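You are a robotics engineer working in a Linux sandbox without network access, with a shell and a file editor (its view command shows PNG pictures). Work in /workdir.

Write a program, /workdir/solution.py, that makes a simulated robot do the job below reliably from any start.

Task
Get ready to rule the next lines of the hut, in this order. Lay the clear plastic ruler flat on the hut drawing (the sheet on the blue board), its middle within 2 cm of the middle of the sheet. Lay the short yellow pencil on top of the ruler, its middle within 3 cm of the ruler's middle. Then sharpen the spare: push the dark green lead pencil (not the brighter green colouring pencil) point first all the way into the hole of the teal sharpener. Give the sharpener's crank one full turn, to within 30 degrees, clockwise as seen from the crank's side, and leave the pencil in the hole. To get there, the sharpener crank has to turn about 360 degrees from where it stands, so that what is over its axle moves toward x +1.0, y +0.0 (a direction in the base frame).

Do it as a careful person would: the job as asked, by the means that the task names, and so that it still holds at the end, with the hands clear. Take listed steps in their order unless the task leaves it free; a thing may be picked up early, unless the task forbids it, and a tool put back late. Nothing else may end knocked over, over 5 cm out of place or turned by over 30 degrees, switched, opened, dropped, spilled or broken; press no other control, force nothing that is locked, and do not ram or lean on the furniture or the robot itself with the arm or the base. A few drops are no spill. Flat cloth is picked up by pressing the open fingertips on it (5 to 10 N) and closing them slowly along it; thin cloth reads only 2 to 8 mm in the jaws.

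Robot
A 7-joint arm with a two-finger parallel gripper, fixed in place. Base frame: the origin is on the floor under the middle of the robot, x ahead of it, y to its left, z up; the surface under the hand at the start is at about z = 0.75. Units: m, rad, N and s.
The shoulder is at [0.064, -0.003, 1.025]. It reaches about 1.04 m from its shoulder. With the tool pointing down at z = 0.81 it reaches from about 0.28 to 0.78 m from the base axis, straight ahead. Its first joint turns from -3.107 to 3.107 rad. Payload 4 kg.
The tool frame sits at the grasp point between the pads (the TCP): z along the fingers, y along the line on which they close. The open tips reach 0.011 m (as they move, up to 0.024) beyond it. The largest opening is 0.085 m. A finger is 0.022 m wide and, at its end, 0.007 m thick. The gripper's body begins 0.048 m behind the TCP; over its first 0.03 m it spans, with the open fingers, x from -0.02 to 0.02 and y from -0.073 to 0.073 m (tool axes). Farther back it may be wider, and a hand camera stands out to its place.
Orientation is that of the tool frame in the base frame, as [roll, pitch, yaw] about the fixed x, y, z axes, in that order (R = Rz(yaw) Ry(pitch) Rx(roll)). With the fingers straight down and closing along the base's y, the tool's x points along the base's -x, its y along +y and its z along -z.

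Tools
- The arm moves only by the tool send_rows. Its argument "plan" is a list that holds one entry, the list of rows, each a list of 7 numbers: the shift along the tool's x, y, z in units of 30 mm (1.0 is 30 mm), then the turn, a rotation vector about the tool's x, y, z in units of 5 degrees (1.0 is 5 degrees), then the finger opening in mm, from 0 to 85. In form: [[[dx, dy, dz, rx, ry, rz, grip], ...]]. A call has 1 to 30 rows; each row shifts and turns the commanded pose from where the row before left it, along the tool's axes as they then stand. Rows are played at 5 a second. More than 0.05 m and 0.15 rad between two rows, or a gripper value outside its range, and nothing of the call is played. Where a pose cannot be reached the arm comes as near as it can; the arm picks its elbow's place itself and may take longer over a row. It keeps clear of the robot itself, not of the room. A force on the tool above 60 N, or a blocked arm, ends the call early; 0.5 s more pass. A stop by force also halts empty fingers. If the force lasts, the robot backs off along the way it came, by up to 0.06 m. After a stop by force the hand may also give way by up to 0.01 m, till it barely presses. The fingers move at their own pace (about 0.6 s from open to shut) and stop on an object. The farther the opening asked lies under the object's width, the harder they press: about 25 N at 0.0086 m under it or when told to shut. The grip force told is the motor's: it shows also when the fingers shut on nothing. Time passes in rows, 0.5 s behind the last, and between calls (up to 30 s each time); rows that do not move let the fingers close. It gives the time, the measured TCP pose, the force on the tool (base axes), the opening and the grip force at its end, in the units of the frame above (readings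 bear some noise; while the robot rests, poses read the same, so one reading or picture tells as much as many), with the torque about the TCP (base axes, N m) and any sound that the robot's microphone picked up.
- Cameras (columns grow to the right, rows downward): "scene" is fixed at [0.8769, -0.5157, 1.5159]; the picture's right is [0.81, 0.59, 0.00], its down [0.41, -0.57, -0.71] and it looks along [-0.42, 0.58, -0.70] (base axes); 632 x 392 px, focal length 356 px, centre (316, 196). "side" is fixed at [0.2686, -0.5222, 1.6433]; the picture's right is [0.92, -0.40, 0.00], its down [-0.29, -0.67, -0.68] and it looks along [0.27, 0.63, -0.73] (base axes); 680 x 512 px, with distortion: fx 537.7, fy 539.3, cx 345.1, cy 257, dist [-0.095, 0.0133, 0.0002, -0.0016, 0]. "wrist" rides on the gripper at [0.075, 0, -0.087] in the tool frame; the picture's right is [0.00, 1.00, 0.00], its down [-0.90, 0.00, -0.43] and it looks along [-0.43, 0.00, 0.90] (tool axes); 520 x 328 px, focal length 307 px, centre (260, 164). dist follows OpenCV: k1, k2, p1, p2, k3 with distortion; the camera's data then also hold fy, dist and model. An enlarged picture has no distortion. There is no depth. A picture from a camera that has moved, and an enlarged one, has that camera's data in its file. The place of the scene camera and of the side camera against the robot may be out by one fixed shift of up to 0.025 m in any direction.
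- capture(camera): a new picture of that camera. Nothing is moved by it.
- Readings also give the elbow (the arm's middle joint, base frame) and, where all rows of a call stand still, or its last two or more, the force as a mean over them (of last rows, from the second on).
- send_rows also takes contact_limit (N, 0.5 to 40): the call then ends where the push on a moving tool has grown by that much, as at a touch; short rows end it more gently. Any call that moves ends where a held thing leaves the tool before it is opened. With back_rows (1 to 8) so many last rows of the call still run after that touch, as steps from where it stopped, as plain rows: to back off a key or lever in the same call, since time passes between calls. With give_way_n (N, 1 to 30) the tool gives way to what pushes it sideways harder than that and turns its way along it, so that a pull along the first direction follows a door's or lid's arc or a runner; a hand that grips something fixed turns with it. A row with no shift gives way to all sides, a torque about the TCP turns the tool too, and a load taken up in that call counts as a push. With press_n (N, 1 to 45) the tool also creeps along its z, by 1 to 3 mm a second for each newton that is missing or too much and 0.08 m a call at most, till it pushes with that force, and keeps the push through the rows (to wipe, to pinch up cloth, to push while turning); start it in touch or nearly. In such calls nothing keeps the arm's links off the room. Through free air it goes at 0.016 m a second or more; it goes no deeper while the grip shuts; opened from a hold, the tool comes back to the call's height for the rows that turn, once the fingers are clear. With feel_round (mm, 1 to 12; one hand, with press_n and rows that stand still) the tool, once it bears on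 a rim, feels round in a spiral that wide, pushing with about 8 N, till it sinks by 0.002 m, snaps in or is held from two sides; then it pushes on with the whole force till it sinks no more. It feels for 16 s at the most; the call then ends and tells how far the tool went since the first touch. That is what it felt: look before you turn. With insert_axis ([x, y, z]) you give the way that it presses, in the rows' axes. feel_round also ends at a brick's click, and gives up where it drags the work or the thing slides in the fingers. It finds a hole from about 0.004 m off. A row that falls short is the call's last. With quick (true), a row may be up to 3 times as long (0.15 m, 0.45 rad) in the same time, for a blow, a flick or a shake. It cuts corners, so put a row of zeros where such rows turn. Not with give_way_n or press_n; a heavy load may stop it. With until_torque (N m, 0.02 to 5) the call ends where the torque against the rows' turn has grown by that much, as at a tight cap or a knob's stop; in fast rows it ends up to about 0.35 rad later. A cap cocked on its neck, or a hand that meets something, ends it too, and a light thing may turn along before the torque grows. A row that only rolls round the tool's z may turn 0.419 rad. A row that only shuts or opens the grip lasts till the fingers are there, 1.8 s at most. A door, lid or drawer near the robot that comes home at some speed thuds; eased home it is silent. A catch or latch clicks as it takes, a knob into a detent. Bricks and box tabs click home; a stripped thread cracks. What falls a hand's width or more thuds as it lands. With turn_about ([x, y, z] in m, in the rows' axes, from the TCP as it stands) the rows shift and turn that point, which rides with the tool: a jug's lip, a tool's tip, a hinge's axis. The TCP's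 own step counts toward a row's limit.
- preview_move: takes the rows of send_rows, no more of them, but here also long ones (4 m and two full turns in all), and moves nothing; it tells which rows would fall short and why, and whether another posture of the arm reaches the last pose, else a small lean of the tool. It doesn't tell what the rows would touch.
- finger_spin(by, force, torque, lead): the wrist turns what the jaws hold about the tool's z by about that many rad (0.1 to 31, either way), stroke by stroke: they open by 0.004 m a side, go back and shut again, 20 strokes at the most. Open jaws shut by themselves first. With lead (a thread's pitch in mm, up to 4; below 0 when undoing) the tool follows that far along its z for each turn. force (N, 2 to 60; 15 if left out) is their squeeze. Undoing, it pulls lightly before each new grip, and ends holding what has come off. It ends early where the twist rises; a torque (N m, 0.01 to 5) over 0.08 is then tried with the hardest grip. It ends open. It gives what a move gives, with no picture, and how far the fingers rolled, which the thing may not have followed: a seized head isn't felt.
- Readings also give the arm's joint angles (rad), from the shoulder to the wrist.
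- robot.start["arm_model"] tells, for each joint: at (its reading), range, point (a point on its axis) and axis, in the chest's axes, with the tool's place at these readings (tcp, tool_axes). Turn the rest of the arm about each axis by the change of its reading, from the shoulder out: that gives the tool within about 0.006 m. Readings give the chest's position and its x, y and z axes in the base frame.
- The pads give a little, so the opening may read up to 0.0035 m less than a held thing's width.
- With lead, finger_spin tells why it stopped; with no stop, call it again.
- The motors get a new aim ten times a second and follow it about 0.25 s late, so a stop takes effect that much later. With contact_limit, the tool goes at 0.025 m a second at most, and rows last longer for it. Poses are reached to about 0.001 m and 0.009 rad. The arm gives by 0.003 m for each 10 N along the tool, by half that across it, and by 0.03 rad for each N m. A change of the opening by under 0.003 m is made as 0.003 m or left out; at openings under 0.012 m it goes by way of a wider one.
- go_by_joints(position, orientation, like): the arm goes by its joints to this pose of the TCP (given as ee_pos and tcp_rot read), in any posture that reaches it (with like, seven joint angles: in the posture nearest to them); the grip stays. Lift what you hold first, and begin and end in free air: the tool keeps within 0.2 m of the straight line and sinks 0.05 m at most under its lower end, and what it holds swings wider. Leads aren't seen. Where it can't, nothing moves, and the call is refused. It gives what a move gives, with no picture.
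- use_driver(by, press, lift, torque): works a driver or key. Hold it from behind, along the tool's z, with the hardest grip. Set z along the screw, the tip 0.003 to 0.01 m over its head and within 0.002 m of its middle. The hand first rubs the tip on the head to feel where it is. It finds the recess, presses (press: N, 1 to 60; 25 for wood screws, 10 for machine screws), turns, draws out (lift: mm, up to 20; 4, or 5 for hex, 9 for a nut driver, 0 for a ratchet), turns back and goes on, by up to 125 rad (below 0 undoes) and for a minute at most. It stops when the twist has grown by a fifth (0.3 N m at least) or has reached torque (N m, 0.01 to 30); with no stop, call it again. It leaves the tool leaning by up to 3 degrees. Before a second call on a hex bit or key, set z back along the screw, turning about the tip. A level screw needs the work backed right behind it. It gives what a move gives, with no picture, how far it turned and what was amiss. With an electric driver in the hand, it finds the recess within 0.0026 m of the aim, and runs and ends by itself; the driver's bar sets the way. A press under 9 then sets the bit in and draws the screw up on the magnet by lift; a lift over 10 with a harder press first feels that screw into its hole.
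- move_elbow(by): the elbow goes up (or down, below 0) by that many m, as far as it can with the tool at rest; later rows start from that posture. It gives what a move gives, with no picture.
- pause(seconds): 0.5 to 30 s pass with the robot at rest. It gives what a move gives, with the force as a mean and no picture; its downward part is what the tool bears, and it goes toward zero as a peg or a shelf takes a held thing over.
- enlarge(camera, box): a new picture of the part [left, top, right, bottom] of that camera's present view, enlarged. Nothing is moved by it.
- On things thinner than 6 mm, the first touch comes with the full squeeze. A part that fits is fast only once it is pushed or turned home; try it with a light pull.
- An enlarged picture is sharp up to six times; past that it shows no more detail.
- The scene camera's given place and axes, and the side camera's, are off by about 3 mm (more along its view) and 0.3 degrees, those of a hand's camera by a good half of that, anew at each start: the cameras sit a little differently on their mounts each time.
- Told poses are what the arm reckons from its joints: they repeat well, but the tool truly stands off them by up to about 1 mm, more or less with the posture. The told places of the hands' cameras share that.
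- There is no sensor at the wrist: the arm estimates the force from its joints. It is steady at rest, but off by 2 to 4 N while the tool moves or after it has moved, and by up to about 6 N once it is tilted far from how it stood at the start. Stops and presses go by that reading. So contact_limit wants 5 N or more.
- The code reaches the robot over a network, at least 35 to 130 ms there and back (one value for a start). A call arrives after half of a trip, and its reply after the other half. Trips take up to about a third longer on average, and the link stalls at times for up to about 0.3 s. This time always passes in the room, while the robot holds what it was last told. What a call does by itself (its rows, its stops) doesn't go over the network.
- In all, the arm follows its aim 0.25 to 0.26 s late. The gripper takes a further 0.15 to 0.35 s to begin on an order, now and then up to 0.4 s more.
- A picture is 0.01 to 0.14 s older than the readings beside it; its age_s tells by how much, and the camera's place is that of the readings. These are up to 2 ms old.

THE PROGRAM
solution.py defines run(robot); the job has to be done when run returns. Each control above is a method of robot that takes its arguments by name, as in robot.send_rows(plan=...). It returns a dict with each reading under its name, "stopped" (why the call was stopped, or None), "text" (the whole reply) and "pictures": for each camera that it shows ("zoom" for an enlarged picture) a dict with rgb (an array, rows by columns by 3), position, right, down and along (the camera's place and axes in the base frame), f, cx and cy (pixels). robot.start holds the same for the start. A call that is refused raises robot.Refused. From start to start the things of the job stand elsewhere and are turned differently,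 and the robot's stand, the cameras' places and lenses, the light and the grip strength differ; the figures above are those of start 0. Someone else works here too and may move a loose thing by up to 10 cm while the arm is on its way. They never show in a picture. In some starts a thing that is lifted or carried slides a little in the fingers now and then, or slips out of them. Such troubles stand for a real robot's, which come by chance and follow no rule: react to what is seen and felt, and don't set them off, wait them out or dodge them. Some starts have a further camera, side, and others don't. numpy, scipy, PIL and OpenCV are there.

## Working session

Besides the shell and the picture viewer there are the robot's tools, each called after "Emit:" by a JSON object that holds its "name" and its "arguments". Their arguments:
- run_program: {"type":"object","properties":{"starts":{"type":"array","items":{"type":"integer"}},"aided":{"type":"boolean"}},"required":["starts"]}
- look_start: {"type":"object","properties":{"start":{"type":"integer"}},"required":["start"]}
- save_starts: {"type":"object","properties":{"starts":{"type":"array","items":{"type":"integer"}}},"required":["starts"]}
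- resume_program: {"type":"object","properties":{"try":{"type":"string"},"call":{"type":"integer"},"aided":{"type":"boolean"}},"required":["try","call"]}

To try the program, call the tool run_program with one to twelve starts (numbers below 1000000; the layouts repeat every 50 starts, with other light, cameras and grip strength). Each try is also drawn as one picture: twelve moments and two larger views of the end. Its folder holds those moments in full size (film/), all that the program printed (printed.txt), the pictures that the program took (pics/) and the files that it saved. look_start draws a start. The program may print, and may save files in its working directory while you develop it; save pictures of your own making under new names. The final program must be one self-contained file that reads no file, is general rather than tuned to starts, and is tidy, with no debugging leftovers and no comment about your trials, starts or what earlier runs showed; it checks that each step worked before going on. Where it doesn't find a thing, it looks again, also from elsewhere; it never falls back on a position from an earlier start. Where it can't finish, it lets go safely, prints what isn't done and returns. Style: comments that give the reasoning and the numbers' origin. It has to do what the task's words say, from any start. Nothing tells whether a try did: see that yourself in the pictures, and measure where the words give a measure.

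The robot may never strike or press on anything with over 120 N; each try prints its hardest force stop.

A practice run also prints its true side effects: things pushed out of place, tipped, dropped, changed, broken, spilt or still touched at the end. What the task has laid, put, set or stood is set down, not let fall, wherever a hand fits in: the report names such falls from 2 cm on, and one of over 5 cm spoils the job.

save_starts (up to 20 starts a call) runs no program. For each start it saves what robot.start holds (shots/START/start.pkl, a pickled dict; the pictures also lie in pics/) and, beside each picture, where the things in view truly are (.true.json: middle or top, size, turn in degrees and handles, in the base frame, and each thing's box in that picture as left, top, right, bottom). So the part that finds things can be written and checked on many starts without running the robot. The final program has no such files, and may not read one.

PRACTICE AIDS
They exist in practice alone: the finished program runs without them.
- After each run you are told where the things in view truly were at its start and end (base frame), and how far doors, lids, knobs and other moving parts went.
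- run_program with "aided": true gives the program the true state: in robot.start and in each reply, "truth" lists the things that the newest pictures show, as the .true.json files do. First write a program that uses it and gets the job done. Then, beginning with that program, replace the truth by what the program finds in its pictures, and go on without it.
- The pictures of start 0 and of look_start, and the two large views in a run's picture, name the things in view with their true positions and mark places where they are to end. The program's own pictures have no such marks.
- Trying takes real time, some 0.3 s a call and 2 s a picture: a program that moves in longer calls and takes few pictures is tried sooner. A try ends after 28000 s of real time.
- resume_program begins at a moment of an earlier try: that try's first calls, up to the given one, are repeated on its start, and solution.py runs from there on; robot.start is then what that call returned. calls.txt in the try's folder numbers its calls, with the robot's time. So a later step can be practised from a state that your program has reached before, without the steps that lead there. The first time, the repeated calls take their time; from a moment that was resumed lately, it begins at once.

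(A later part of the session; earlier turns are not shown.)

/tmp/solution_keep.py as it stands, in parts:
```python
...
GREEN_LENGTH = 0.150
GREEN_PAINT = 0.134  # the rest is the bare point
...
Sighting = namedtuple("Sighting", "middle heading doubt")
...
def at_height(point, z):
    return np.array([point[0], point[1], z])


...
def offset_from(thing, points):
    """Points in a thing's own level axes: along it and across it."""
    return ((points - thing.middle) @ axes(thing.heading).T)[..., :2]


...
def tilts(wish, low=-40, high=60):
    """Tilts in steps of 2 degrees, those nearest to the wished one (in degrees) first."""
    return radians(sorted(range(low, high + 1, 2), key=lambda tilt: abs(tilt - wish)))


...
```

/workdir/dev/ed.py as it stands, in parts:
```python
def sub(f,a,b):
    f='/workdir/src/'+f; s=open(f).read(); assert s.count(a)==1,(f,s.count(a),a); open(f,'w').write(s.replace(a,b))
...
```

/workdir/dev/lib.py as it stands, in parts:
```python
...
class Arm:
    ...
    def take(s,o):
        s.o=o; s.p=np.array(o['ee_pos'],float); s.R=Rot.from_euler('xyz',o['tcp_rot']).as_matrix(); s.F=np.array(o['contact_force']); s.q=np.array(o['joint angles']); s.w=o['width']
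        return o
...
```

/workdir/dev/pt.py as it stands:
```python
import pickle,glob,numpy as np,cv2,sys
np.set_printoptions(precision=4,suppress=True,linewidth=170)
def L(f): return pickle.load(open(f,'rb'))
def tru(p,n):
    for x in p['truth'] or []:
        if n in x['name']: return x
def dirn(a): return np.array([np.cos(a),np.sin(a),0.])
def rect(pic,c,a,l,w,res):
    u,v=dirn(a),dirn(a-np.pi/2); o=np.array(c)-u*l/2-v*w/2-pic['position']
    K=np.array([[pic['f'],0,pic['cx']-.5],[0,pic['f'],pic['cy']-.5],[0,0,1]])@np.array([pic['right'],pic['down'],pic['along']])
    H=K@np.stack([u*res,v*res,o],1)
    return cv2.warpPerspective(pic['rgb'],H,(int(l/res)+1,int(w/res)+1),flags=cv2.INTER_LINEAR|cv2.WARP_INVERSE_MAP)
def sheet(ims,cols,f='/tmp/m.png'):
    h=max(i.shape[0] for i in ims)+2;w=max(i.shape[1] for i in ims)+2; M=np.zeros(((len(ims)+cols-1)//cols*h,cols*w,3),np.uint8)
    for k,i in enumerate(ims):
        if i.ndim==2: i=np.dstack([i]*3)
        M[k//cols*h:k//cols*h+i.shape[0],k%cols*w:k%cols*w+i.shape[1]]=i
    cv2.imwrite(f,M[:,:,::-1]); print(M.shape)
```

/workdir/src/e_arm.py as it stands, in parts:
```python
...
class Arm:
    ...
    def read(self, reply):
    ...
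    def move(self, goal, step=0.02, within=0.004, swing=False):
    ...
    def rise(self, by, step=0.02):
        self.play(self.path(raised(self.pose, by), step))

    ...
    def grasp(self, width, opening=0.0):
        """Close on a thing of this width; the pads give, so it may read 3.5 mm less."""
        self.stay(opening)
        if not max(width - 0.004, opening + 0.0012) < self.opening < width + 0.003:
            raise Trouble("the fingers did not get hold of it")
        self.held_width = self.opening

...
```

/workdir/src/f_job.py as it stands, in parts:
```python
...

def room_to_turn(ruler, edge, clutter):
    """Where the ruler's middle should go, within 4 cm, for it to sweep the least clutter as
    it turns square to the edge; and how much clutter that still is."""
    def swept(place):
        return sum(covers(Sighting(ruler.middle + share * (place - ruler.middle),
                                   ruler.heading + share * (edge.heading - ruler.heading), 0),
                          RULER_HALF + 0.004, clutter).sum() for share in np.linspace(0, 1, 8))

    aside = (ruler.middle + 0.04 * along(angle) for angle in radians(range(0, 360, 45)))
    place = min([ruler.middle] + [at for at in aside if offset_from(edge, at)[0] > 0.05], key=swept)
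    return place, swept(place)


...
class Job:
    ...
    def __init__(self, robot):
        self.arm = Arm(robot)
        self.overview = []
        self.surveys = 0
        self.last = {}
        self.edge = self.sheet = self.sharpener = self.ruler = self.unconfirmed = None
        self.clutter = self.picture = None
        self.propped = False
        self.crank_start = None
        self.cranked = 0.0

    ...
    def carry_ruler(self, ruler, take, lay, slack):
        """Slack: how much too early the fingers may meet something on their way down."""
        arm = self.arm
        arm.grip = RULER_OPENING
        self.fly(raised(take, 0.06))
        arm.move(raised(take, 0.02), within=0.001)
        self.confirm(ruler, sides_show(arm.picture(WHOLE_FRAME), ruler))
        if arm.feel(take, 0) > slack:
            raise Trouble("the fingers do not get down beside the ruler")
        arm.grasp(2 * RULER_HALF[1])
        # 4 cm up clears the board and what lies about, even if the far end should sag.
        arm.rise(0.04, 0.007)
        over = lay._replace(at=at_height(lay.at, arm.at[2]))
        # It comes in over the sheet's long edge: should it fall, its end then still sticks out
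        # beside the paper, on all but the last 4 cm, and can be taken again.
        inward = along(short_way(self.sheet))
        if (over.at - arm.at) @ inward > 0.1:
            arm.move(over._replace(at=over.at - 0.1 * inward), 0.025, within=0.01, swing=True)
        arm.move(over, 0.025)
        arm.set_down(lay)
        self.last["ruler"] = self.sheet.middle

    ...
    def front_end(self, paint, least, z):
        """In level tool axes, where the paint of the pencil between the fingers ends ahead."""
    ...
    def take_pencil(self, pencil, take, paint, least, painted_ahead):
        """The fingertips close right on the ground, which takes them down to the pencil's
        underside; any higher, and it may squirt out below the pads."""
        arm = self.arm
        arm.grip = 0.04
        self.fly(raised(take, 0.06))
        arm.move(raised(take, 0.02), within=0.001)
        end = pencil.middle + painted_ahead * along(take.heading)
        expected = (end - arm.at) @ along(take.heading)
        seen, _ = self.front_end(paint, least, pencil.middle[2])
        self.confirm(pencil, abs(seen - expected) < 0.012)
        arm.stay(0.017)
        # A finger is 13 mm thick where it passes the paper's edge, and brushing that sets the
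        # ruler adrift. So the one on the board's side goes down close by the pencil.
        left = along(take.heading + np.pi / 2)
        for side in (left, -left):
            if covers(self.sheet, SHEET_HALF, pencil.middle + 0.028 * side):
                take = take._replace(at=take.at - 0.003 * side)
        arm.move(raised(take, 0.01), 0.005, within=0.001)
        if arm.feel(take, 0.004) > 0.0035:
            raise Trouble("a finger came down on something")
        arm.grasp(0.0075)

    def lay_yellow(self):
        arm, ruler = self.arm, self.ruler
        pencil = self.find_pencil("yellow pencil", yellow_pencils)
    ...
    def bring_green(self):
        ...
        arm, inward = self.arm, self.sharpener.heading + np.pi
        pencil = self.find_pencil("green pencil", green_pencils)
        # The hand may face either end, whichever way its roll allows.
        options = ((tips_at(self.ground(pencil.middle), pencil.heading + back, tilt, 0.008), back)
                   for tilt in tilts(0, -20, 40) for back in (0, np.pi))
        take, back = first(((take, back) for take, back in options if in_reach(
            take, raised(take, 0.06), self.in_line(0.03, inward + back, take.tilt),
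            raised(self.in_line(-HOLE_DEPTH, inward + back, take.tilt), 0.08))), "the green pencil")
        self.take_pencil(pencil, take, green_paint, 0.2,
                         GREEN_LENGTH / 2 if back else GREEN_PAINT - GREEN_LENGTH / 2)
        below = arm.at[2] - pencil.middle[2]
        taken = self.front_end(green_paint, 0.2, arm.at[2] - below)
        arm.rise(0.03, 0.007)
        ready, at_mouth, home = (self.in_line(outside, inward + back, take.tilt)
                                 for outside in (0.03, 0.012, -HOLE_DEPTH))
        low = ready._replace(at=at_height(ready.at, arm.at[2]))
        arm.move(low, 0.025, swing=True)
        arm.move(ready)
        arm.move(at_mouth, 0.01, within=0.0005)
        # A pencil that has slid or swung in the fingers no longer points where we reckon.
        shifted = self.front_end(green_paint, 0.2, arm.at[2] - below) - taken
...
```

```bash
cd /workdir && sed -n 520,640p src/f_job.py; cat src/e_arm.py
```

```text
                         GREEN_LENGTH / 2 if back else GREEN_PAINT - GREEN_LENGTH / 2)
        below = arm.at[2] - pencil.middle[2]
        taken = self.front_end(green_paint, 0.2, arm.at[2] - below)
        arm.rise(0.03, 0.007)
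        ready, at_mouth, home = (self.in_line(outside, inward + back, take.tilt)
                                 for outside in (0.03, 0.012, -HOLE_DEPTH))
        low = ready._replace(at=at_height(ready.at, arm.at[2]))
        arm.move(low, 0.025, swing=True)
        arm.move(ready)
        arm.move(at_mouth, 0.01, within=0.0005)
        # A pencil that has slid or swung in the fingers no longer points where we reckon.
        shifted = self.front_end(green_paint, 0.2, arm.at[2] - below) - taken
        if np.all(np.abs(shifted) < [0.008, 0.002]):
            if arm.feel(home, 0.008, force=8) < HOLE_DEPTH / 2:
                return
            self.sharpener = self.sharpener._replace(doubt=2)
        for pose in (ready, low):
            arm.move(pose, 0.01)
        arm.move(raised(take, 0.03), 0.025, swing=True)
        arm.set_down(take)
        raise Trouble("the pencil does not go into the hole")

    # ------------------------------------------------------------------------ crank

    def turn_crank(self):
        """The upright fingers hold the handle and go round with it."""
        arm, sharpener = self.arm, self.sharpener
        middle = sharpener.middle - SHARPENER_MIDDLE_BACK * along(sharpener.heading)
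        angle = crank_angle(self.look_at_end(middle, sharpener.heading + np.pi), sharpener)
        if self.crank_start is None:
            self.crank_start = angle
        # The picture gives the angle within a turn; the hand's way tells which turn it is.
        self.cranked += wrap(angle - self.crank_start - self.cranked)
        rest = 2 * np.pi - self.cranked
        if abs(rest) < radians(15):
            return True

        def holding(turned):
            # 12 mm above the handle's axis, the handle lies well up between the pads.
            at = crank_point(sharpener, angle + turned, HANDLE_BACK) + 0.012 * UP
            return Pose(at, sharpener.heading + np.pi, 0)

        arm.grip = 0.03
        self.fly(holding(0)._replace(at=at_height(holding(0).at, HOLE_Z + 0.11)))
        arm.move(raised(holding(0), 0.022), 0.015, within=0.001)
        if arm.feel(holding(0), 0) > 0.003:
            raise Trouble("a finger came down on the crank")
        arm.grasp(HANDLE_WIDTH, 0.010)
        angles = np.linspace(0, rest, int(abs(rest) / radians(7.5)) + 2)[1:]
        before = self.cranked
        for index in range(0, len(angles), 8):
            part = angles[index:index + 8]
            arm.play([holding(turned) for turned in part])
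            self.cranked = before + part[-1]
        arm.held_width = None
        arm.stay(0.03)
        arm.rise(HOLE_Z + 0.11 - arm.at[2])
        return False

    # ------------------------------------------------------------------------ all in order

    def let_go(self):
        """Put down whatever is in the fingers where it is, and get clear."""
        arm = self.arm
        if arm.held_width:
            arm.held_width = None
            tips = arm.at + tip_length(arm.opening) * arm.turn[:, 2]
            down = tips_at(self.ground(tips), arm.pose.heading, arm.pose.tilt, arm.opening)
            arm.feel(down, 0.004)
        if arm.at[2] < HOLE_Z + 0.1:
            arm.release()
            arm.rise(0.03 if self.sheet and self.under_lamp(arm.pose) else 0.06)

    def persist(self, step, name, setbacks):
        """Repeat a step till a look shows it done; return None then, or else why it isn't."""
        reason = "it does not come right"
        for _ in range(3 * setbacks + 3):
            try:
                if step():
                    return None
            except (Trouble, self.arm.robot.Refused) as trouble:
                reason, setbacks = str(trouble), setbacks - 1
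                if self.arm.at[2] < HOLE_Z + 0.05:
                    self.last[name] = self.arm.at
                self.let_go()
                if setbacks == 0:
                    break
        return reason


def run(robot):
    job = Job(robot)
    # What to do, how, to which thing, and how many setbacks to take. The last three look
    # again at what was done before, so that it still holds at the end.
    steps = [
        ("find the desk and the drawing", job.get_bearings, "sheet", 3),
        ("find the sharpener", job.measure_sharpener, "sharpener", 3),
        ("lay the ruler on the drawing", job.lay_ruler, "ruler", 7),
        ("lay the yellow pencil on the ruler", job.lay_yellow, "yellow pencil", 7),
        ("push the green pencil into the sharpener", job.insert_green, "green pencil", 7),
        ("turn the crank", job.turn_crank, "crank", 4),
        ("check the ruler", job.lay_ruler, "ruler", 3),
        ("check the yellow pencil", job.lay_yellow, "yellow pencil", 3),
        ("check the green pencil", job.insert_green, "green pencil", 3),
    ]
    for index, (_, step, name, setbacks) in enumerate(steps):
        reason = job.persist(step, name, setbacks)
        if reason:
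            print(f"Stopped: {reason}. Not done:", "; ".join(task for task, *_ in steps[index:]))
            return
    ruler_off = 1000 * apart(job.ruler.middle, job.sheet.middle)
    pencil_off = 1000 * apart(job.last["yellow pencil"], job.ruler.middle)
    print(f"Done. The ruler lies {ruler_off:.0f} mm from the sheet's middle and the yellow pencil "
          f"{pencil_off:.0f} mm from the ruler's; the green pencil is all the way in and the "
          f"crank has turned {np.degrees(job.cranked):.0f} degrees.")
# ---------------------------------------------------------------------------- arm

class Arm:
    """Moves to poses in the base frame. Every call starts from the measured pose, so the small
    errors of rows, which are relative, don't add up."""

    def __init__(self, robot):
        self.robot = robot
        self.camera_error = np.zeros(3)
        self.held_width = None
        self.read(robot.start)
        self.grip = min(self.opening, OPEN)

    def read(self, reply):
        self.at = np.array(reply["ee_pos"], float)
        self.turn = Rotation.from_euler("xyz", reply["tcp_rot"]).as_matrix()
        self.opening = reply["width"]
        self.roll = reply["joint angles"][6]
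        heading = bearing(self.turn[:, 1]) + np.pi / 2
        fingers = self.turn[:, 2]
        self.pose = Pose(self.at, heading, np.arctan2(fingers @ along(heading), -fingers[2]))

    def picture(self, box=ABOVE_FINGERS):
        data = self.robot.enlarge(camera="wrist", box=list(box))["pictures"]["zoom"]
        return Picture(data, self.at, self.turn, self.opening, self.camera_error)

    def path(self, goal, step, swing=False):
        """Poses on the way to a goal. The hand never rolls through its stop. With swing, the
        wrist goes round the shoulder, which keeps it in reach where a straight line would not."""
        start = self.pose
        here, there = shoulder_to_wrist(start), shoulder_to_wrist(goal)
        sweep = wrap(bearing(there) - bearing(here))
        roll = self.roll + wrap(start.heading - bearing(here) - self.roll)
        spin = sweep + wrap(goal.heading - bearing(there)) - roll
        lean = goal.tilt - start.tilt

        def between(share):
            pose = Pose(start.at + share * (goal.at - start.at),
                        start.heading + share * spin, start.tilt + share * lean)
            if not swing:
                return pose
            wrist = shoulder_to_wrist(pose)
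            span = norm(here) + share * (norm(there) - norm(here))
            radius = np.sqrt(max(span**2 - wrist[2]**2, min(norm(here[:2]), norm(there[:2]))**2))
            return pose._replace(at=pose.at - at_height(wrist, 0)
                                 + radius * along(bearing(here) + share * sweep))

        samples = np.array([between(share).at for share in np.linspace(0, 1, 41)])
        # A row may turn 0.15 rad; 3.2 rad for each metre of step keeps slow moves slow in both.
        count = max(40 * norm(np.diff(samples, axis=0), axis=1).max() / step,
                    np.hypot(spin, lean) / np.clip(3.2 * step, 0.06, 0.128))
        return [between(share) for share in np.linspace(0, 1, int(count) + 2)[1:]]

    def play(self, poses, **options):
        """Run through the poses; tell whether the hand got to the last one unstopped."""
        for index in range(0, len(poses), 30):
            at, turn, rows = self.at, self.turn, []
            for pose in poses[index:index + 30]:
                following = attitude(pose.heading, pose.tilt)
                twist = Rotation.from_matrix(turn.T @ following).as_rotvec()
                rows.append(np.r_[turn.T @ (pose.at - at) / 0.03, twist / radians(5),
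                                  1000 * self.grip].tolist())
                at, turn = pose.at, following
            reply = self.robot.send_rows(plan=[rows], **options)
            self.read(reply)
            if self.held_width and self.opening < self.held_width - 0.003:
                self.held_width = None
                raise Trouble("it slipped out of the fingers")
            if reply["stopped"] or norm(self.at - at) > 0.008:
                return False
        return True

    def move(self, goal, step=0.02, within=0.004, swing=False):
        for _ in range(4):
            before = self.at
            self.play(self.path(goal, step, swing))
            miss = norm(self.at - goal.at)
            if miss < within or norm(self.at - before) < 0.0003:
                break
        if miss > max(within, 0.005):
            raise Trouble("the arm cannot get where it should")

    def fly(self, goal):
        """A long move of the empty hand through free air."""
        try:
            self.move(goal, 0.04, swing=True)
        except Trouble:
            self.straighten(goal)
            self.move(goal)

    def straighten(self, goal):
        """Go by the joints, which sets upright an elbow that has wandered to the side."""
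        turn, shoulder, elbow, bend, roll = plain_posture(goal)
        angles = Rotation.from_matrix(attitude(goal.heading, goal.tilt)).as_euler("xyz")
        like = np.array([turn, shoulder, 0, elbow, 0, bend, roll])
        self.read(self.robot.go_by_joints(position=goal.at.tolist(), orientation=angles.tolist(),
                                          like=like.tolist()))

    def rise(self, by, step=0.02):
        self.play(self.path(raised(self.pose, by), step))

    def feel(self, goal, beyond, force=5):
        """Creep to where a touch is expected and a little beyond; tell how far short of that
        place it came. The force is an estimate and stops the hand in free air now and then,
        so an early stop only counts when another try gets no farther."""
        way = (goal.at - self.at) / norm(goal.at - self.at)
        limit = goal._replace(at=goal.at + beyond * way)
        for _ in range(4):
            before = self.at
            self.play(self.path(limit, 0.002), contact_limit=force)
            short = (goal.at - self.at) @ way
            if short < 0.001 or norm(self.at - before) < 0.001:
                break
        return short

    def stay(self, opening, rows=1, **options):
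        """Keep the hand still and set the fingers."""
        self.grip = opening
        self.read(self.robot.send_rows(plan=[[[0.0] * 6 + [1000 * opening]] * rows], **options))

    def grasp(self, width, opening=0.0):
        """Close on a thing of this width; the pads give, so it may read 3.5 mm less."""
        self.stay(opening)
        if not max(width - 0.004, opening + 0.0012) < self.opening < width + 0.003:
            raise Trouble("the fingers did not get hold of it")
        self.held_width = self.opening

    def release(self):
        """Open by 4 mm a side, too little to reach a neighbour, and lift off gently."""
        self.held_width = None
        self.stay(min(self.opening + 0.008, OPEN))
        self.rise(0.025, 0.007)

    def set_down(self, goal):
        """Lower the held thing till it or the fingertips touch, ease off and let go."""
        self.move(raised(goal, 0.008), 0.008, within=0.001)
        self.feel(goal, 0.005)
        # The touch bends the arm by 1.5 mm; tips that still rub as they open drag the paper.
        self.rise(0.0025)
        self.release()
```

```bash
cd /workdir && cat src/b_see.py; cat src/z_spy.py; cat dev/fe.py; cat dev/ed.py; cat dev/exp.sh; cat mk.sh clean.sh
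```

```text
# ---------------------------------------------------------------------------- pictures

class Picture:
    """A wrist picture with its projection and a mask of what the fingers leave clear."""

    def __init__(self, data, tcp, turn, opening, camera_error):
        self.rgb = np.asarray(data["rgb"], np.float32)
        self.turn = turn
        self.eye = np.array(data["position"], float) + turn @ camera_error
        lens = np.array([[data["f"], 0, data["cx"] - 0.5],
                         [0, data["f"], data["cy"] - 0.5], [0, 0, 1]])
        self.matrix = lens @ np.array([data["right"], data["down"], data["along"]])
        # In logarithms, contrasts are the same at any exposure; the 8 calms grain in the dark.
        self.log = np.log(self.rgb + 8)
        self.smooth = cv2.GaussianBlur(self.log, (0, 0), 0.7)
        self.clear = np.ones(self.log.shape[:2], np.uint8)
        gap, tip = opening / 2, tip_length(opening)
        pad = product((-0.013, 0.013), (gap, gap + 0.013), (tip + 0.001, tip - 0.04))
        knuckle = product((-0.021, 0.021), (gap + 0.004, gap + 0.055), (tip - 0.037, -0.055))
        for corners, side in product((list(pad), list(knuckle)), (1, -1)):
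            self.fill(self.clear, tcp + (np.array(corners) * [1, side, 1]) @ turn.T, 0)

    def project(self, points):
        rays = (points - self.eye) @ self.matrix.T
        return rays[..., :2] / rays[..., 2:]

    def locate(self, pixels, z):
        rays = np.c_[pixels, np.ones(len(pixels))] @ np.linalg.inv(self.matrix).T
        return self.eye + rays * (z - self.eye[2]) / rays[:, 2:]

    def fill(self, mask, points, value):
        """Paint the outline of a convex body into a mask."""
        outline = cv2.convexHull(self.project(points).round().astype(np.int32))
        cv2.fillConvexPoly(mask, outline, value)

    def colour(self, points):
        """Median logarithmic colour at these places, or NaN where none of them is in view."""
        u, v = self.project(points).round().astype(int).T
        rows, columns = self.clear.shape
        inside = (u >= 0) & (u < columns) & (v >= 0) & (v < rows)
        u, v = u[inside], v[inside]
        seen = self.smooth[v, u][self.clear[v, u] > 0]
        return np.median(seen, axis=0) if len(seen) else np.full(3, np.nan)

    def plan(self, z):
        """All that the picture shows of the level plane at height z."""
        rows, columns = self.clear.shape
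        heading = bearing(self.turn[:, 0])
        corners = self.locate(list(product((0, columns), (0, rows))), z) @ axes(heading).T
        low, high = corners.min(axis=0), corners.max(axis=0)
        return Plan(self, self.smooth, (low + high) / 2 @ axes(heading), heading,
                    np.minimum(high - low, 1.2)[:2] / 2, 0.001)


class Plan:
    """A picture redrawn as seen from straight above; columns count along the heading."""

    def __init__(self, picture, image, middle, heading, half, step):
        count = np.round(np.array(half) / step).astype(int)
        self.steps = step * axes(heading)[:2]
        self.origin = middle - count @ self.steps
        warp = picture.matrix @ np.vstack([self.steps, self.origin - picture.eye]).T
        size = tuple(int(n) for n in 2 * count + 1)
        self.log = cv2.warpPerspective(image, warp, size, borderMode=cv2.BORDER_REPLICATE,
                                       flags=cv2.INTER_LINEAR | cv2.WARP_INVERSE_MAP)
        self.clear = cv2.warpPerspective(picture.clear, warp, size,
                                         flags=cv2.INTER_NEAREST | cv2.WARP_INVERSE_MAP)

    def place(self, pixels):
        return self.origin + pixels @ self.steps

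    def points(self, mask):
        return self.place(np.argwhere(mask & (self.clear > 0))[:, ::-1])

    def patches(self, mask, least):
        """The connected parts of a mask with at least so many pixels, as masks."""
        count, labels, stats, _ = cv2.connectedComponentsWithStats(
            (mask & (self.clear > 0)).astype(np.uint8))
        return [labels == k for k in range(1, count) if stats[k, cv2.CC_STAT_AREA] >= least]


def disc(size):
    return cv2.getStructuringElement(cv2.MORPH_ELLIPSE, (size, size))


def narrow(image, size):
    """By how much things narrower than size (pixels) rise over what is round them."""
    return cv2.morphologyEx(image, cv2.MORPH_TOPHAT, disc(size))


def measure_stick(points):
    """Middle, heading, length and mean width of a long patch of millimetre pixels."""
    heading = bearing(np.linalg.eigh(np.cov(points[:, :2].T))[1][:, 1])
    ahead, across = offset_from(Sighting(points.mean(axis=0), heading, 0), points).T
    low, high = np.percentile(ahead, [0.5, 99.5])
    length = high - low + 0.0015
    middle = points.mean(axis=0) + (low + high) / 2 * along(heading)
    return middle, heading, length, np.sqrt(12) * across.std()


def strip(middle, heading, start, end, across=0.0):
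    """A row of points along a heading."""
    return middle + np.array([[a, across, 0] for a in np.linspace(start, end, 15)]) @ axes(heading)


def by_doubt(sightings):
    return sorted(sightings, key=lambda sighting: sighting.doubt)


# ---------------------------------------------------------------------------- pencils

def green_paint(log):
    """High on green; low on teal and blue, where blue is as strong as green."""
    red, green, blue = np.moveaxis(log, -1, 0)
    return np.minimum(green - red, 3 * (green - blue))


def yellow_paint(log):
    """High on yellow, also where the dark desk makes the camera overexpose it to white."""
    return log[..., 1] - 0.5 * log[..., 2]


def painted_sticks(picture, z, paint, least):
    """Middle, heading, length and width of each pencil-thin patch of a paint."""
    plan = picture.plan(z)
    ridge = narrow(paint(plan.log), 15)
    # A third of the nearby peak keeps the ruler's ticks and the desk's grain off a pencil.
    mask = ridge > np.maximum(least, cv2.dilate(ridge, disc(21)) / 3)
    # Closing bridges the lettering on a pencil; opening cuts off thin lines that touch it.
    mask = cv2.morphologyEx(mask.astype(np.uint8), cv2.MORPH_CLOSE, disc(5))
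    mask = cv2.morphologyEx(mask, cv2.MORPH_OPEN, disc(3)) > 0
    sticks = (measure_stick(plan.points(patch)) for patch in plan.patches(mask, 120))
    return [stick for stick in sticks if stick[2] > 0.025 and 0.004 < stick[3] < 0.013]


def stick_doubt(picture, stick, painted):
    """A pencil is 8 mm wide, shows both its ends, and lies on nearly grey ground: desk or
    paper, with ratios of 1.6 between colours at most, against 1.9 or more in the trays."""
    middle, heading, length, width = stick
    ground = [picture.colour(strip(middle, heading, -length / 2, length / 2, across))
              for across in (-0.016, -0.01, 0.01, 0.016)]
    beyond = [picture.colour(strip(middle, way, length / 2 + 0.005, length / 2 + 0.007))
              for way in (heading, heading + np.pi)]
    return max(abs(length - painted) / 0.011, abs(width - 0.008) / 0.003,
               np.nan_to_num(np.ptp(ground, axis=1)).max() / 0.6,
               1.2 if np.isnan(beyond).any() else 0)


def yellow_pencils(picture, z):
    found = []
    for stick in painted_sticks(picture, z, yellow_paint, 0.13):
        middle, heading, length, _ = stick
        # The top may glare white, so any one of the three upper facets will do.
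        red, green, blue = np.transpose(
            [picture.colour(strip(middle, heading, -0.3 * length, 0.3 * length, across))
             for across in (-0.003, 0, 0.003)])
        if np.any((green - blue - np.abs(red - green) > 0.04) & (green > np.log(110))):
            found.append(Sighting(middle, heading, stick_doubt(picture, stick, YELLOW_PAINT)))
    return found


def bare_wood(picture, end, heading):
    """How much the place just beyond a pencil's paint looks like a point: light, and unlike
    the ground beside it. Either sign alone fails where the pencil overhangs the pale floor."""
    tip, left, right = (picture.colour(strip(end, heading, 0.002, 0.007, across))
                        for across in (0, 0.008, -0.008))
    return tip[0] + 2 * min(np.abs(tip - left).max(), np.abs(tip - right).max())


def green_pencils(picture, z):
    """The heading is that of the point."""
    found = []
    for stick in painted_sticks(picture, z, green_paint, 0.2):
        middle, heading, length, _ = stick
        red, green, blue = picture.colour(strip(middle, heading, -0.3 * length, 0.3 * length))
        # Green over blue is about 1.3 on the lead pencil and 2 on the colouring pencil.
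        if not (green > red and 0 < green - blue < np.log(1.65)):
            continue
        ahead, behind = (bare_wood(picture, middle + length / 2 * along(way), way)
                         for way in (heading, heading + np.pi))
        if behind > ahead:
            heading += np.pi
        doubt = max(stick_doubt(picture, stick, GREEN_PAINT),
                    0 if abs(ahead - behind) > 0.4 else 1.5)
        point = middle + (length / 2 + GREEN_LENGTH - GREEN_PAINT) * along(heading)
        found.append(Sighting(point - GREEN_LENGTH / 2 * along(heading), heading, doubt))
    return found




# ======== development wrapper
import pickle, time, functools
np.set_printoptions(precision=4,suppress=True,linewidth=200)
def log(*a):
    with open('log.txt','a') as f: print(*a,file=f)
class Spy:
    def __init__(s,robot):
        s.r=robot; s.start=robot.start; s.Refused=robot.Refused; s.n=0; s.truth={}; s.o=robot.start; s.see(robot.start)
    def see(s,o):
        for t in o.get('truth') or []:
            if 'pad' in t['name'] and 'top' in t or sum(x['name']==t['name'] for x in o['truth'])>1+('pad' in t['name']) or 'brush' in t['name']: continue
            n=t['name']; v=(t.get('centre',t.get('top')),t.get('yaw'),t.get('tilt'),t.get('angle',t.get('value')))
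            if n in s.truth and s.truth[n][0]!=v:
                R=Rotation.from_euler('xyz',s.o['tcp_rot']).as_matrix()
                log('      >>',n[:14],v,'in tool',(R.T@(np.array(v[0])-s.o['ee_pos'])*1000).round(1))
            s.truth[n]=(v,t)
    def __getattr__(s,name):
        def call(**k):
            s.n+=1
            try: o=getattr(s.r,name)(**k)
            except s.Refused as e: log('TROUBLE refused',name,e); raise
            if name=='enlarge':
                d=dict(o['pictures']['zoom']); d['ee']=(np.array(s.o['ee_pos']),Rotation.from_euler('xyz',s.o['tcp_rot']).as_matrix()); d['w']=s.o['width']; d['truth']=o.get('truth'); d['err']=JOB.arm.camera_error
                pickle.dump(d,open(f'p{s.n:03d}.pkl','wb')); log(f'  {s.n} pic')
            else:
                s.o=o
                log(f"  {s.n} {o['time_s']:.0f}s",name[:4],len(k['plan'][0]) if 'plan' in k else '',*[f'{a[:5]}={b}' for a,b in k.items() if a!='plan' and name=='send_rows'],np.array(o['ee_pos']),'F',np.round(o['contact_force']).astype(int),'w',round(o['width']*1000,1),'q',np.round(o['joint angles'],1),(o['stopped'] or '')[:60],*[x[:12] for x in o if 'reach' in x])
            s.see(o); return o
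        return call
def traced(cls,name,show=None):
    f=getattr(cls,name)
    @functools.wraps(f)
    def g(self,*a,**k):
        if not show: log('*',name)
        r=f(self,*a,**k)
        if show: log('=',name,show(self,a,r))
        return r
    setattr(cls,name,g)
def show_find(job,a,r):
    key={'ruler':'clear ruler','yellow pencil':'short yellow','green pencil':'green soft','sheet':'writing pad'}.get(a[0]); o=f'{a[0]} {r.middle} {np.degrees(r.heading):.1f} doubt {r.doubt:.2f}'
    for n,(v,t) in job.arm.robot.truth.items():
        if key and key in n: o+=f' err {(offset_from(r,np.array(v[0]))*1000).round(1)} {np.degrees(wrap(r.heading-radians(v[1] or 0),np.pi)):.1f}'
    return o
for n in ('get_bearings','survey','measure_sharpener','lay_ruler','slide_ruler','carry_ruler','lay_yellow','take_pencil','insert_green','turn_crank','let_go'): traced(Job,n)
traced(Job,'find',show_find); traced(Job,'front_end',lambda j,a,r:r*1000); traced(Job,'green_outside',lambda j,a,r:r); traced(Arm,'feel',lambda j,a,r:round(r*1000,1)); traced(Job,'confirm',lambda j,a,r:a[1])
traced(Job,'measure_sharpener',lambda j,a,r:(j.sharpener,j.arm.camera_error,j.edge)); traced(Job,'turn_crank',lambda j,a,r:np.degrees([j.crank_start,j.cranked]))
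_mr=match_ruler
def match_ruler(*a):
    r=_mr(*a)
    if len(a[3])==1: log('= low ruler score',r)
    return r
_ra=realigned
def realigned(p,r):
    o=_ra(p,r); sc=_mr(p,r.middle,0.025,[o.heading],0.0005)[0]; t=[v for n,(v,t) in JOB.arm.robot.truth.items() if 'clear ruler' in n]
    log('= realigned',round(sc,2),(offset_from(r,o.middle)*1000).round(1),round(np.degrees(o.heading-r.heading),1),*(['err',(offset_from(o,np.array(t[0][0]))*1000).round(1),round(np.degrees(wrap(o.heading-radians(t[0][1]),np.pi)),1)] if t else []))
    return o
def _ti(self,*a): log('TROUBLE',*a); Exception.__init__(self,*a)
Trouble.__init__=_ti
_init=Job.__init__
def _i(self,robot):
    global JOB; JOB=self; _init(self,robot)
Job.__init__=_i
_run=run
def run(robot):
    try: _run(Spy(robot))
    except Exception:
        import traceback; log(traceback.format_exc()); raise
import glob,re,sys,numpy as np
rows=[]
for r in sys.argv[1:]:
    try: L=open(r+'/log.txt').read().split('\n')
    except: continue
    ph='';cur=[]
    for l in L:
        if l.startswith('* ') and l[2:] in('lay_ruler','lay_yellow','insert_green','turn_crank'):
            if ph=='insert_green' and len([c for c in cur if not isinstance(c,float)])>=3: rows.append((r[5:],cur))
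            ph=l[2:]; cur=[]
        m=re.match(r'= front_end \[(.*)\]',l)
        if m: cur.append(np.array([float(x) for x in m[1].split()]))
        m=re.match(r'= feel (.*)',l)
        if m and len([c for c in cur if not isinstance(c,float)])>=3: cur.append(float(m[1]))
A=np.array([np.r_[c[0],c[1],c[2],c[3]] for r,c in rows])
print(len(A)); 
for r,c in rows:
    d=c[2]-c[1]
    if not(abs(d[1])<1.3 and abs(d[0])<4 and abs(c[2][1])<1.6 and c[3]<5): print(r,*[np.round(x,1) for x in c])
ok=A[(A[:,6]<5)&np.isfinite(A).all(1)]
print('lat pre',np.percentile(ok[:,1],[0,5,50,95,100]).round(1),'taken',np.percentile(ok[:,3],[0,5,50,95,100]).round(1),'mouth',np.percentile(ok[:,5],[0,5,50,95,100]).round(1))
print('ahead taken-pre',np.percentile(ok[:,2]-ok[:,0],[0,5,50,95,100]).round(1),'mouth-pre',np.percentile(ok[:,4]-ok[:,0],[0,5,50,95,100]).round(1))
def sub(f,a,b):
    f='/workdir/src/'+f; s=open(f).read(); assert s.count(a)==1,(f,s.count(a),a); open(f,'w').write(s.replace(a,b))
def between(f,a,b,new):
    f='/workdir/src/'+f; s=open(f).read(); i=s.index(a); j=s.index(b,i); open(f,'w').write(s[:i]+new+s[j:])
#!/bin/sh
# usage: dev/exp.sh < body
cd /workdir; cat src/[a-y]_*.py dev/exp_head.py - > solution.py
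#!/bin/bash
cd /workdir; cat src/[a-z]_*.py > solution.py; python -m py_compile solution.py && wc -l solution.py
#!/bin/bash
cd /workdir; cat src/[a-y]_*.py | python -c "import sys; open('solution.py','w').write(sys.stdin.read().rstrip()+'\n')"; python -m py_compile solution.py && wc -l solution.py
```

```bash
cd /workdir && ./clean.sh && sed -i 's/^A=np.array/rows=[(r,c+[np.nan]*(4-len(c))) for r,c in rows]\nrows=[(r,c) for r,c in rows if all(np.size(x)==2 for x in c[:3]) and np.size(c[3])==1]\nA=np.array/' dev/fe.py && python dev/fe.py runs/04* runs/05* 2>&1 | tail -40; grep -n "front_end\|TROUBLE\|= find" runs/058_start485/log.txt | head -60
```

```text
1407 solution.py
50
040_start322 [58.5  0.3] [58.4 -0.7] [57.6  0.6] -1.2
040_start323 [58.5 -0.3] [57.5  0.3] [57.5 -1. ] -0.6
040_start324 [58.4  1. ] [59.9  1.3] [58.9 -0.6] 0.2
040_start328 [57.9 -0.4] [59.4  0.4] [60.2 -1.3] 1.0
040_start332 [58.2 -0.4] [60.2 -0.3] [59.2  1.2] -0.8
041_start333 [74.3  0.1] [76.2  1.4] [76.5 -0. ] -1.3
041_start335 [57.1 -0.5] [57.2  0.7] [59.4 -1.1] 0.0
041_start337 [58.6  0.7] [58.3  1.8] [57.4  0.1] -1.4
041_start339 [61.1  0.7] [60.3  0.6] [56.1 -0.7] -4.0
042_start342 [57.6 -0.5] [58.5  0.8] [57.9 -1. ] -1.7
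056_start323 [57.2 -0.1] [57.3  0.4] [57.8 -1.3] 0.6
056_start344 [56.5  0.9] [55.3  0.2] [83.4 -4.7] nan
058_start485 [59. -0.] [58.3  2.4] [59.9 -0.3] 0.5
058_start485 [58.7  0.8] [58.8  2. ] [58.  -0.3] 0.3
058_start485 [58.3 -0. ] [59.   2.2] [59.6 -0.5] 0.6
058_start485 [58.7  0. ] [59.  2.] [59.6 -0.3] 0.7
058_start485 [58.2  0.4] [58.6  2. ] [59.5 -0.3] 0.4
058_start485 [58.1  0.1] [59.1  2.3] [59.5 -0.5] 0.4
lat pre [-0.8 -0.7 -0.   1.   1.8] taken [-1.  -0.9  0.4  2.1  2.4] mouth [-1.3 -1.2 -0.3  0.9  1.2]
ahead taken-pre [-2.  -1.   0.2  1.5  2. ] mouth-pre [-5.  -1.9  0.6  2.3  2.6]
29:= find sheet [0.6041 0.4978 0.763 ] 89.8 doubt 0.20
33:= find sharpener [ 0.5977 -0.1907  0.814 ] 0.0 doubt 0.11
42:= find ruler [0.354 0.227 0.751] -1.0 doubt 0.56
56:= find ruler [0.2425 0.2605 0.751 ] 1.0 doubt 0.66
68:TROUBLE it slipped out of the fingers
78:= find ruler [0.2935 0.3341 0.751 ] -4.0 doubt 0.56
83:TROUBLE it is no longer where it was
93:= find ruler [0.3497 0.395  0.751 ] -0.0 doubt 0.56
107:= find ruler [0.237 0.396 0.751] 1.0 doubt 0.56
134:= find ruler [0.6026 0.4998 0.764 ] -1.0 doubt 0.57
137:= find sheet [0.6053 0.4989 0.763 ] 90.4 doubt 0.18
141:= find yellow pencil [0.461  0.4793 0.7535] 89.8 doubt 0.54
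147:= front_end [33.925  -0.2979]
168:= find yellow pencil [0.6001 0.5005 0.7665] -177.8 doubt 0.63
175:= find green pencil [0.4906 0.1114 0.7535] 68.2 doubt 0.41
180:= front_end [58.9507 -0.0224]
188:= front_end [58.2618  2.357 ]
198:= front_end [59.8699 -0.3368]
209:TROUBLE the pencil does not go into the hole
220:= find green pencil [0.4907 0.1108 0.7535] 68.1 doubt 0.37
225:= front_end [58.748   0.8087]
234:= front_end [58.7805  2.0301]
242:= front_end [58.0126 -0.3028]
254:TROUBLE the pencil does not go into the hole
265:= find green pencil [0.4904 0.1102 0.7535] 67.7 doubt 0.38
270:= front_end [58.2504 -0.0223]
278:= front_end [58.9931  2.2007]
286:= front_end [59.5963 -0.5176]
297:TROUBLE the pencil does not go into the hole
308:= find green pencil [0.4894 0.1107 0.7535] 67.5 doubt 0.38
313:= front_end [58.7142  0.0486]
321:= front_end [58.9588  2.0321]
331:= front_end [59.6102 -0.2622]
342:TROUBLE the pencil does not go into the hole
353:= find green pencil [0.4866 0.1118 0.7535] 67.9 doubt 0.38
359:= front_end [58.2095  0.4483]
367:= front_end [58.6202  2.0353]
374:= front_end [59.5031 -0.3472]
385:TROUBLE the pencil does not go into the hole
396:= find green pencil [0.4858 0.112  0.7535] 67.5 doubt 0.37
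401:= front_end [58.0893  0.1128]
409:= front_end [59.0551  2.3007]
418:= front_end [59.4633 -0.4981]
430:TROUBLE the pencil does not go into the hole
441:= find green pencil [0.485  0.1117 0.7535] 67.1 doubt 0.36
446:= front_end [58.7409 -0.5279]
454:= front_end [59.0353  2.3787]
462:= front_end [60.6847 -0.7177]
473:TROUBLE the pencil does not go into the hole
```

```bash
cd /workdir && ls runs/058_start485 | head -30; cat /tmp/v.py; cat dev/off.py | head -40
```

```text
calls.txt
film
film.png
log.txt
p003.pkl
p005.pkl
p007.pkl
p009.pkl
p011.pkl
p013.pkl
p015.pkl
p017.pkl
p019.pkl
p021.pkl
p023.pkl
p026.pkl
p028.pkl
p030.pkl
p032.pkl
p034.pkl
p037.pkl
p043.pkl
p046.pkl
p055.pkl
p057.pkl
p060.pkl
p065.pkl
p067.pkl
p070.pkl
p076.pkl
import sys; sys.path[:0]=['dev','.']
from off import *
ims=[]
for f in sys.argv[2:]:
    r,n=f.split(':')
    p=LP(f'runs/{r}/p{int(n):03d}.pkl'); im=cv2.resize(np.ascontiguousarray(p.im),(520,328),interpolation=cv2.INTER_AREA); cv2.putText(im,f,(3,12),0,.45,(0,255,0)); ims.append(im)
montage(ims,int(sys.argv[1]))
import glob,pickle,sys,os,numpy as np
np.set_printoptions(precision=4,suppress=True,linewidth=170)
exec(''.join(open(f).read() for f in sorted(glob.glob('/workdir/src/[a-y]_*.py'))))
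from pt import sheet as montage
def LP(f,err=np.zeros(3)):
    d=pickle.load(open(f,'rb')); p=Picture(d,d['ee'][0],d['ee'][1],d['w'],np.array(err)); p.truth=d['truth']; p.im=d['rgb']; return p
def tru(p,n):
    for x in p.truth or []:
        if n in x['name']: return x
import re
def phases(run):
    """list of (phase, [picture files], lines)"""
    out=[]
    for l in open(f'{run}/log.txt'):
        if l.startswith('* '): out.append((l[2:].strip(),[],[]))
        elif out:
            m=re.match(r'\s+(\d+) pic',l)
            if m: out[-1][1].append(f'{run}/p{int(m[1]):03d}.pkl')
            if l[0] in '=T': out[-1][2].append(l.strip())
    return out
def disc_truth(run):
    from lay import layout,get
    th=layout(int(run.split('start')[1])%50); ax=np.array(get(th,'crank')['axis'])
    return Sighting(np.array(get(th,'hole')['top'])+0.049*ax,bearing(ax),0)
```

```bash
cd /workdir && cat > dev/fe2.py <<'E'
import glob,re,sys,numpy as np
rows=[]
for r in sorted(glob.glob('runs/0*')):
    try: L=open(r+'/log.txt').read().split('\n')
    except: continue
    ph='';cur=[]
    for l in L+['* turn_crank']:
        if l.startswith('* ') and l[2:] in('lay_ruler','lay_yellow','insert_green','turn_crank'):
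            fe=[c for c in cur if not isinstance(c,float)]
            if ph=='insert_green' and len(fe)==3: rows.append((r[5:],fe,[c for c in cur if isinstance(c,float)]))
            ph=l[2:]; cur=[]
        m=re.match(r'= front_end \[(.*)\]',l)
        if m: cur.append(np.array([float(x) for x in m[1].split()]))
        m=re.match(r'= feel (.*)',l)
        if m and len([c for c in cur if not isinstance(c,float)])>=3: cur.append(float(m[1]))
        if l.startswith('TROUBLE') and len([c for c in cur if not isinstance(c,float)])>=3: cur.append(99.0)
print(len(rows))
ok=np.array([np.r_[fe[0],fe[1],fe[2]] for r,fe,f in rows if f and 99.0 not in f])
print(len(ok),'mouth lateral',np.nanpercentile(ok[:,5],[0,2,16,50,84,98,100]).round(1))
a=np.where(ok[:,0]>67,ok[:,4]-75,ok[:,4]-59); print('mouth ahead',np.nanpercentile(a,[0,2,16,50,84,98,100]).round(1))
for r,fe,f in rows:
    if 99.0 in f and '485' not in r: print(r,*[x.round(1) for x in fe],f)
E
python dev/fe2.py; python /tmp/v.py 2 058_start485:131 058_start485:140
```

```text
89
76 mouth lateral [-1.5 -1.3 -1.  -0.2  0.6  1.   1.2]
mouth ahead [-4.8 -3.6 -1.6 -0.1  1.2  2.3  2.6]
019_start19 [59.2  0.3] [60.7 -0.4] [63.3 -0.6] [0.8, 99.0]
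019_start19 [59.  -0.6] [58.2 -0.2] [61.  -0.6] [1.3, 99.0]
019_start19 [58.1 -0.6] [58.5 -0.4] [61.1 -0.4] [0.7, 99.0]
020_start241 [57.5  0.2] [58.2 -0.3] [58.3  0.8] [99.0]
039_start317 [58.4  1. ] [58.7  1. ] [57.2  0.9] [49.5, 0.3, 99.0]
056_start344 [56.5  0.9] [55.3  0.2] [83.4 -4.7] [99.0]
(330, 1044, 3)
```

```bash
cd /workdir && cp -r src src_bak_060 && python - <<'E'
exec(open('dev/ed.py').read())
sub('f_job.py','''def room_to_turn(''','''def far_end_up(pose):
    """The pose that lifts the held ruler's far end by 14 degrees, or as much as is in reach. If
    the ruler slides in the fingers it sags about that much, and its end would shove the board."""
    lifted = (pose._replace(tilt=pose.tilt + more) for more in tilts(14, 0, 14))
    return next(filter(in_reach, lifted), pose)


def room_to_turn(''')
sub('f_job.py','''        # 4 cm up clears the board and what lies about, even if the far end should sag.
        arm.rise(0.04, 0.007)
        over = lay._replace(at=at_height(lay.at, arm.at[2]))
''','''        arm.rise(0.04, 0.007)  # clear of the board and of what lies about
        arm.move(far_end_up(arm.pose))
        over = lay._replace(at=at_height(lay.at, arm.at[2]))
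''')
sub('f_job.py','''            arm.move(over._replace(at=over.at - 0.1 * inward), 0.025, within=0.01, swing=True)
        arm.move(over, 0.025)
''','''            entry = over._replace(at=over.at - 0.1 * inward)
            arm.move(far_end_up(entry), 0.025, within=0.01, swing=True)
        arm.move(far_end_up(over), 0.025)
''')
sub('f_job.py','''        self.take_pencil(pencil, take, green_paint, 0.2,
                         GREEN_LENGTH / 2 if back else GREEN_PAINT - GREEN_LENGTH / 2)
        below = arm.at[2] - pencil.middle[2]
        taken = self.front_end(green_paint, 0.2, arm.at[2] - below)
''','''        painted_ahead = GREEN_LENGTH / 2 if back else GREEN_PAINT - GREEN_LENGTH / 2
        self.take_pencil(pencil, take, green_paint, 0.2, painted_ahead)
        below = arm.at[2] - pencil.middle[2]
        paint_end = offset_from(Sighting(take.at, take.heading, 0), pencil.middle) + [painted_ahead, 0]
''')
E
grep -n "paint_end" -A22 src/f_job.py | head -50
```

```text
530:        paint_end = offset_from(Sighting(take.at, take.heading, 0), pencil.middle) + [painted_ahead, 0]
531-        arm.rise(0.03, 0.007)
532-        ready, at_mouth, home = (self.in_line(outside, inward + back, take.tilt)
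533-                                 for outside in (0.03, 0.012, -HOLE_DEPTH))
534-        low = ready._replace(at=at_height(ready.at, arm.at[2]))
535-        arm.move(low, 0.025, swing=True)
536-        arm.move(ready)
537-        arm.move(at_mouth, 0.01, within=0.0005)
538-        # A pencil that has slid or swung in the fingers no longer points where we reckon.
539-        shifted = self.front_end(green_paint, 0.2, arm.at[2] - below) - taken
540-        if np.all(np.abs(shifted) < [0.008, 0.002]):
541-            if arm.feel(home, 0.008, force=8) < HOLE_DEPTH / 2:
542-                return
543-            self.sharpener = self.sharpener._replace(doubt=2)
544-        for pose in (ready, low):
545-            arm.move(pose, 0.01)
546-        arm.move(raised(take, 0.03), 0.025, swing=True)
547-        arm.set_down(take)
548-        raise Trouble("the pencil does not go into the hole")
549-
550-    # ------------------------------------------------------------------------ crank
551-
552-    def turn_crank(self):
```

```bash
cd /workdir && python - <<'E'
exec(open('dev/ed.py').read())
sub('f_job.py','''        painted_ahead = GREEN_LENGTH / 2 if back else GREEN_PAINT - GREEN_LENGTH / 2
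        self.take_pencil(pencil, take, green_paint, 0.2, painted_ahead)
        below = arm.at[2] - pencil.middle[2]
        paint_end = offset_from(Sighting(take.at, take.heading, 0), pencil.middle) + [painted_ahead, 0]
''','''        expected = self.take_pencil(pencil, take, green_paint, 0.2,
                                    GREEN_LENGTH / 2 if back else GREEN_PAINT - GREEN_LENGTH / 2)
        below = arm.at[2] - pencil.middle[2]
''')
sub('f_job.py','''        # A pencil that has slid or swung in the fingers no longer points where we reckon.
        shifted = self.front_end(green_paint, 0.2, arm.at[2] - below) - taken
        if np.all(np.abs(shifted) < [0.008, 0.002]):
''','''        # A pencil that has slid or swung in the fingers no longer points where we reckon. But
        # if it looks just the same after a new grip, the fault lies with the eye.
        seen = np.nan_to_num(self.front_end(green_paint, 0.2, arm.at[2] - below))
        same, self.held_end = norm(seen - self.held_end) < 0.0015, seen
        if same or np.all(np.abs(seen - [expected, 0]) < [0.008, 0.0025]):
''')
sub('f_job.py','''        self.propped = False
        self.crank_start''','''        self.propped = False
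        self.held_end = np.full(2, np.nan)
        self.crank_start''')
sub('f_job.py','''        underside; any higher, and it may squirt out below the pads."""''','''        underside; any higher, and it may squirt out below the pads. Returns how far ahead of
        the TCP its paint then ends."""''')
sub('f_job.py','''        arm.grasp(0.0075)

    def lay_yellow''','''        arm.grasp(0.0075)
        return expected

    def lay_yellow''')
E
./mk.sh; awk 'length>100' src/[a-y]*.py; cat br.py | head -40
```

```text
1488 solution.py
"""compact story of runs"""
import sys,re
for r in sys.argv[1:]:
    out=[]; n='0'
    for l in open(r+'/log.txt'):
        m=re.match(r'  (\d+) ',l)
        if m: n=m[1]
        l=l.strip()
        if l.startswith('* '):
            k=l[2:]
            if k in('survey','slide_ruler','carry_ruler','shift_ruler','take_pencil','turn_crank','measure_sharpener'): out.append(k.split('_')[0])
        elif l.startswith('TROUBLE'): out.append(f'!!{n}:{l[8:40]}')
        elif l.startswith('= find'):
            m=re.search(r'= find (\w+).*doubt (\S+)(?: err \[(.*)\] (\S+))?',l); 
            e=[float(x) for x in m[3].split()] if m[3] else [0,0]
            bad=float(m[2])>0.8 or (m[1]!='sheet' and (abs(e[1])>2.5 or abs(e[0])>(8 if m[1]=='yellow' else 3.5)))
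            out.append(m[1][:2]+(f'@{n}({m[2]} {e})' if bad else ''))
        elif l.startswith('= green_out'): out.append('out='+(f'{float(l.split()[-1])*1000:.0f}' if 'None' not in l else f'None@{n}'))
        elif 'Traceback' in l: out.append('CRASH')
        elif m and re.search(r'stopped',l) and 'conta=' not in l: out.append(f'STOP{n}:'+l[l.index('stopped')+11:][:34])
        elif m and 'reach' in l: out.append(f'reach{n}')
    print(r[5:],' '.join(out))
```

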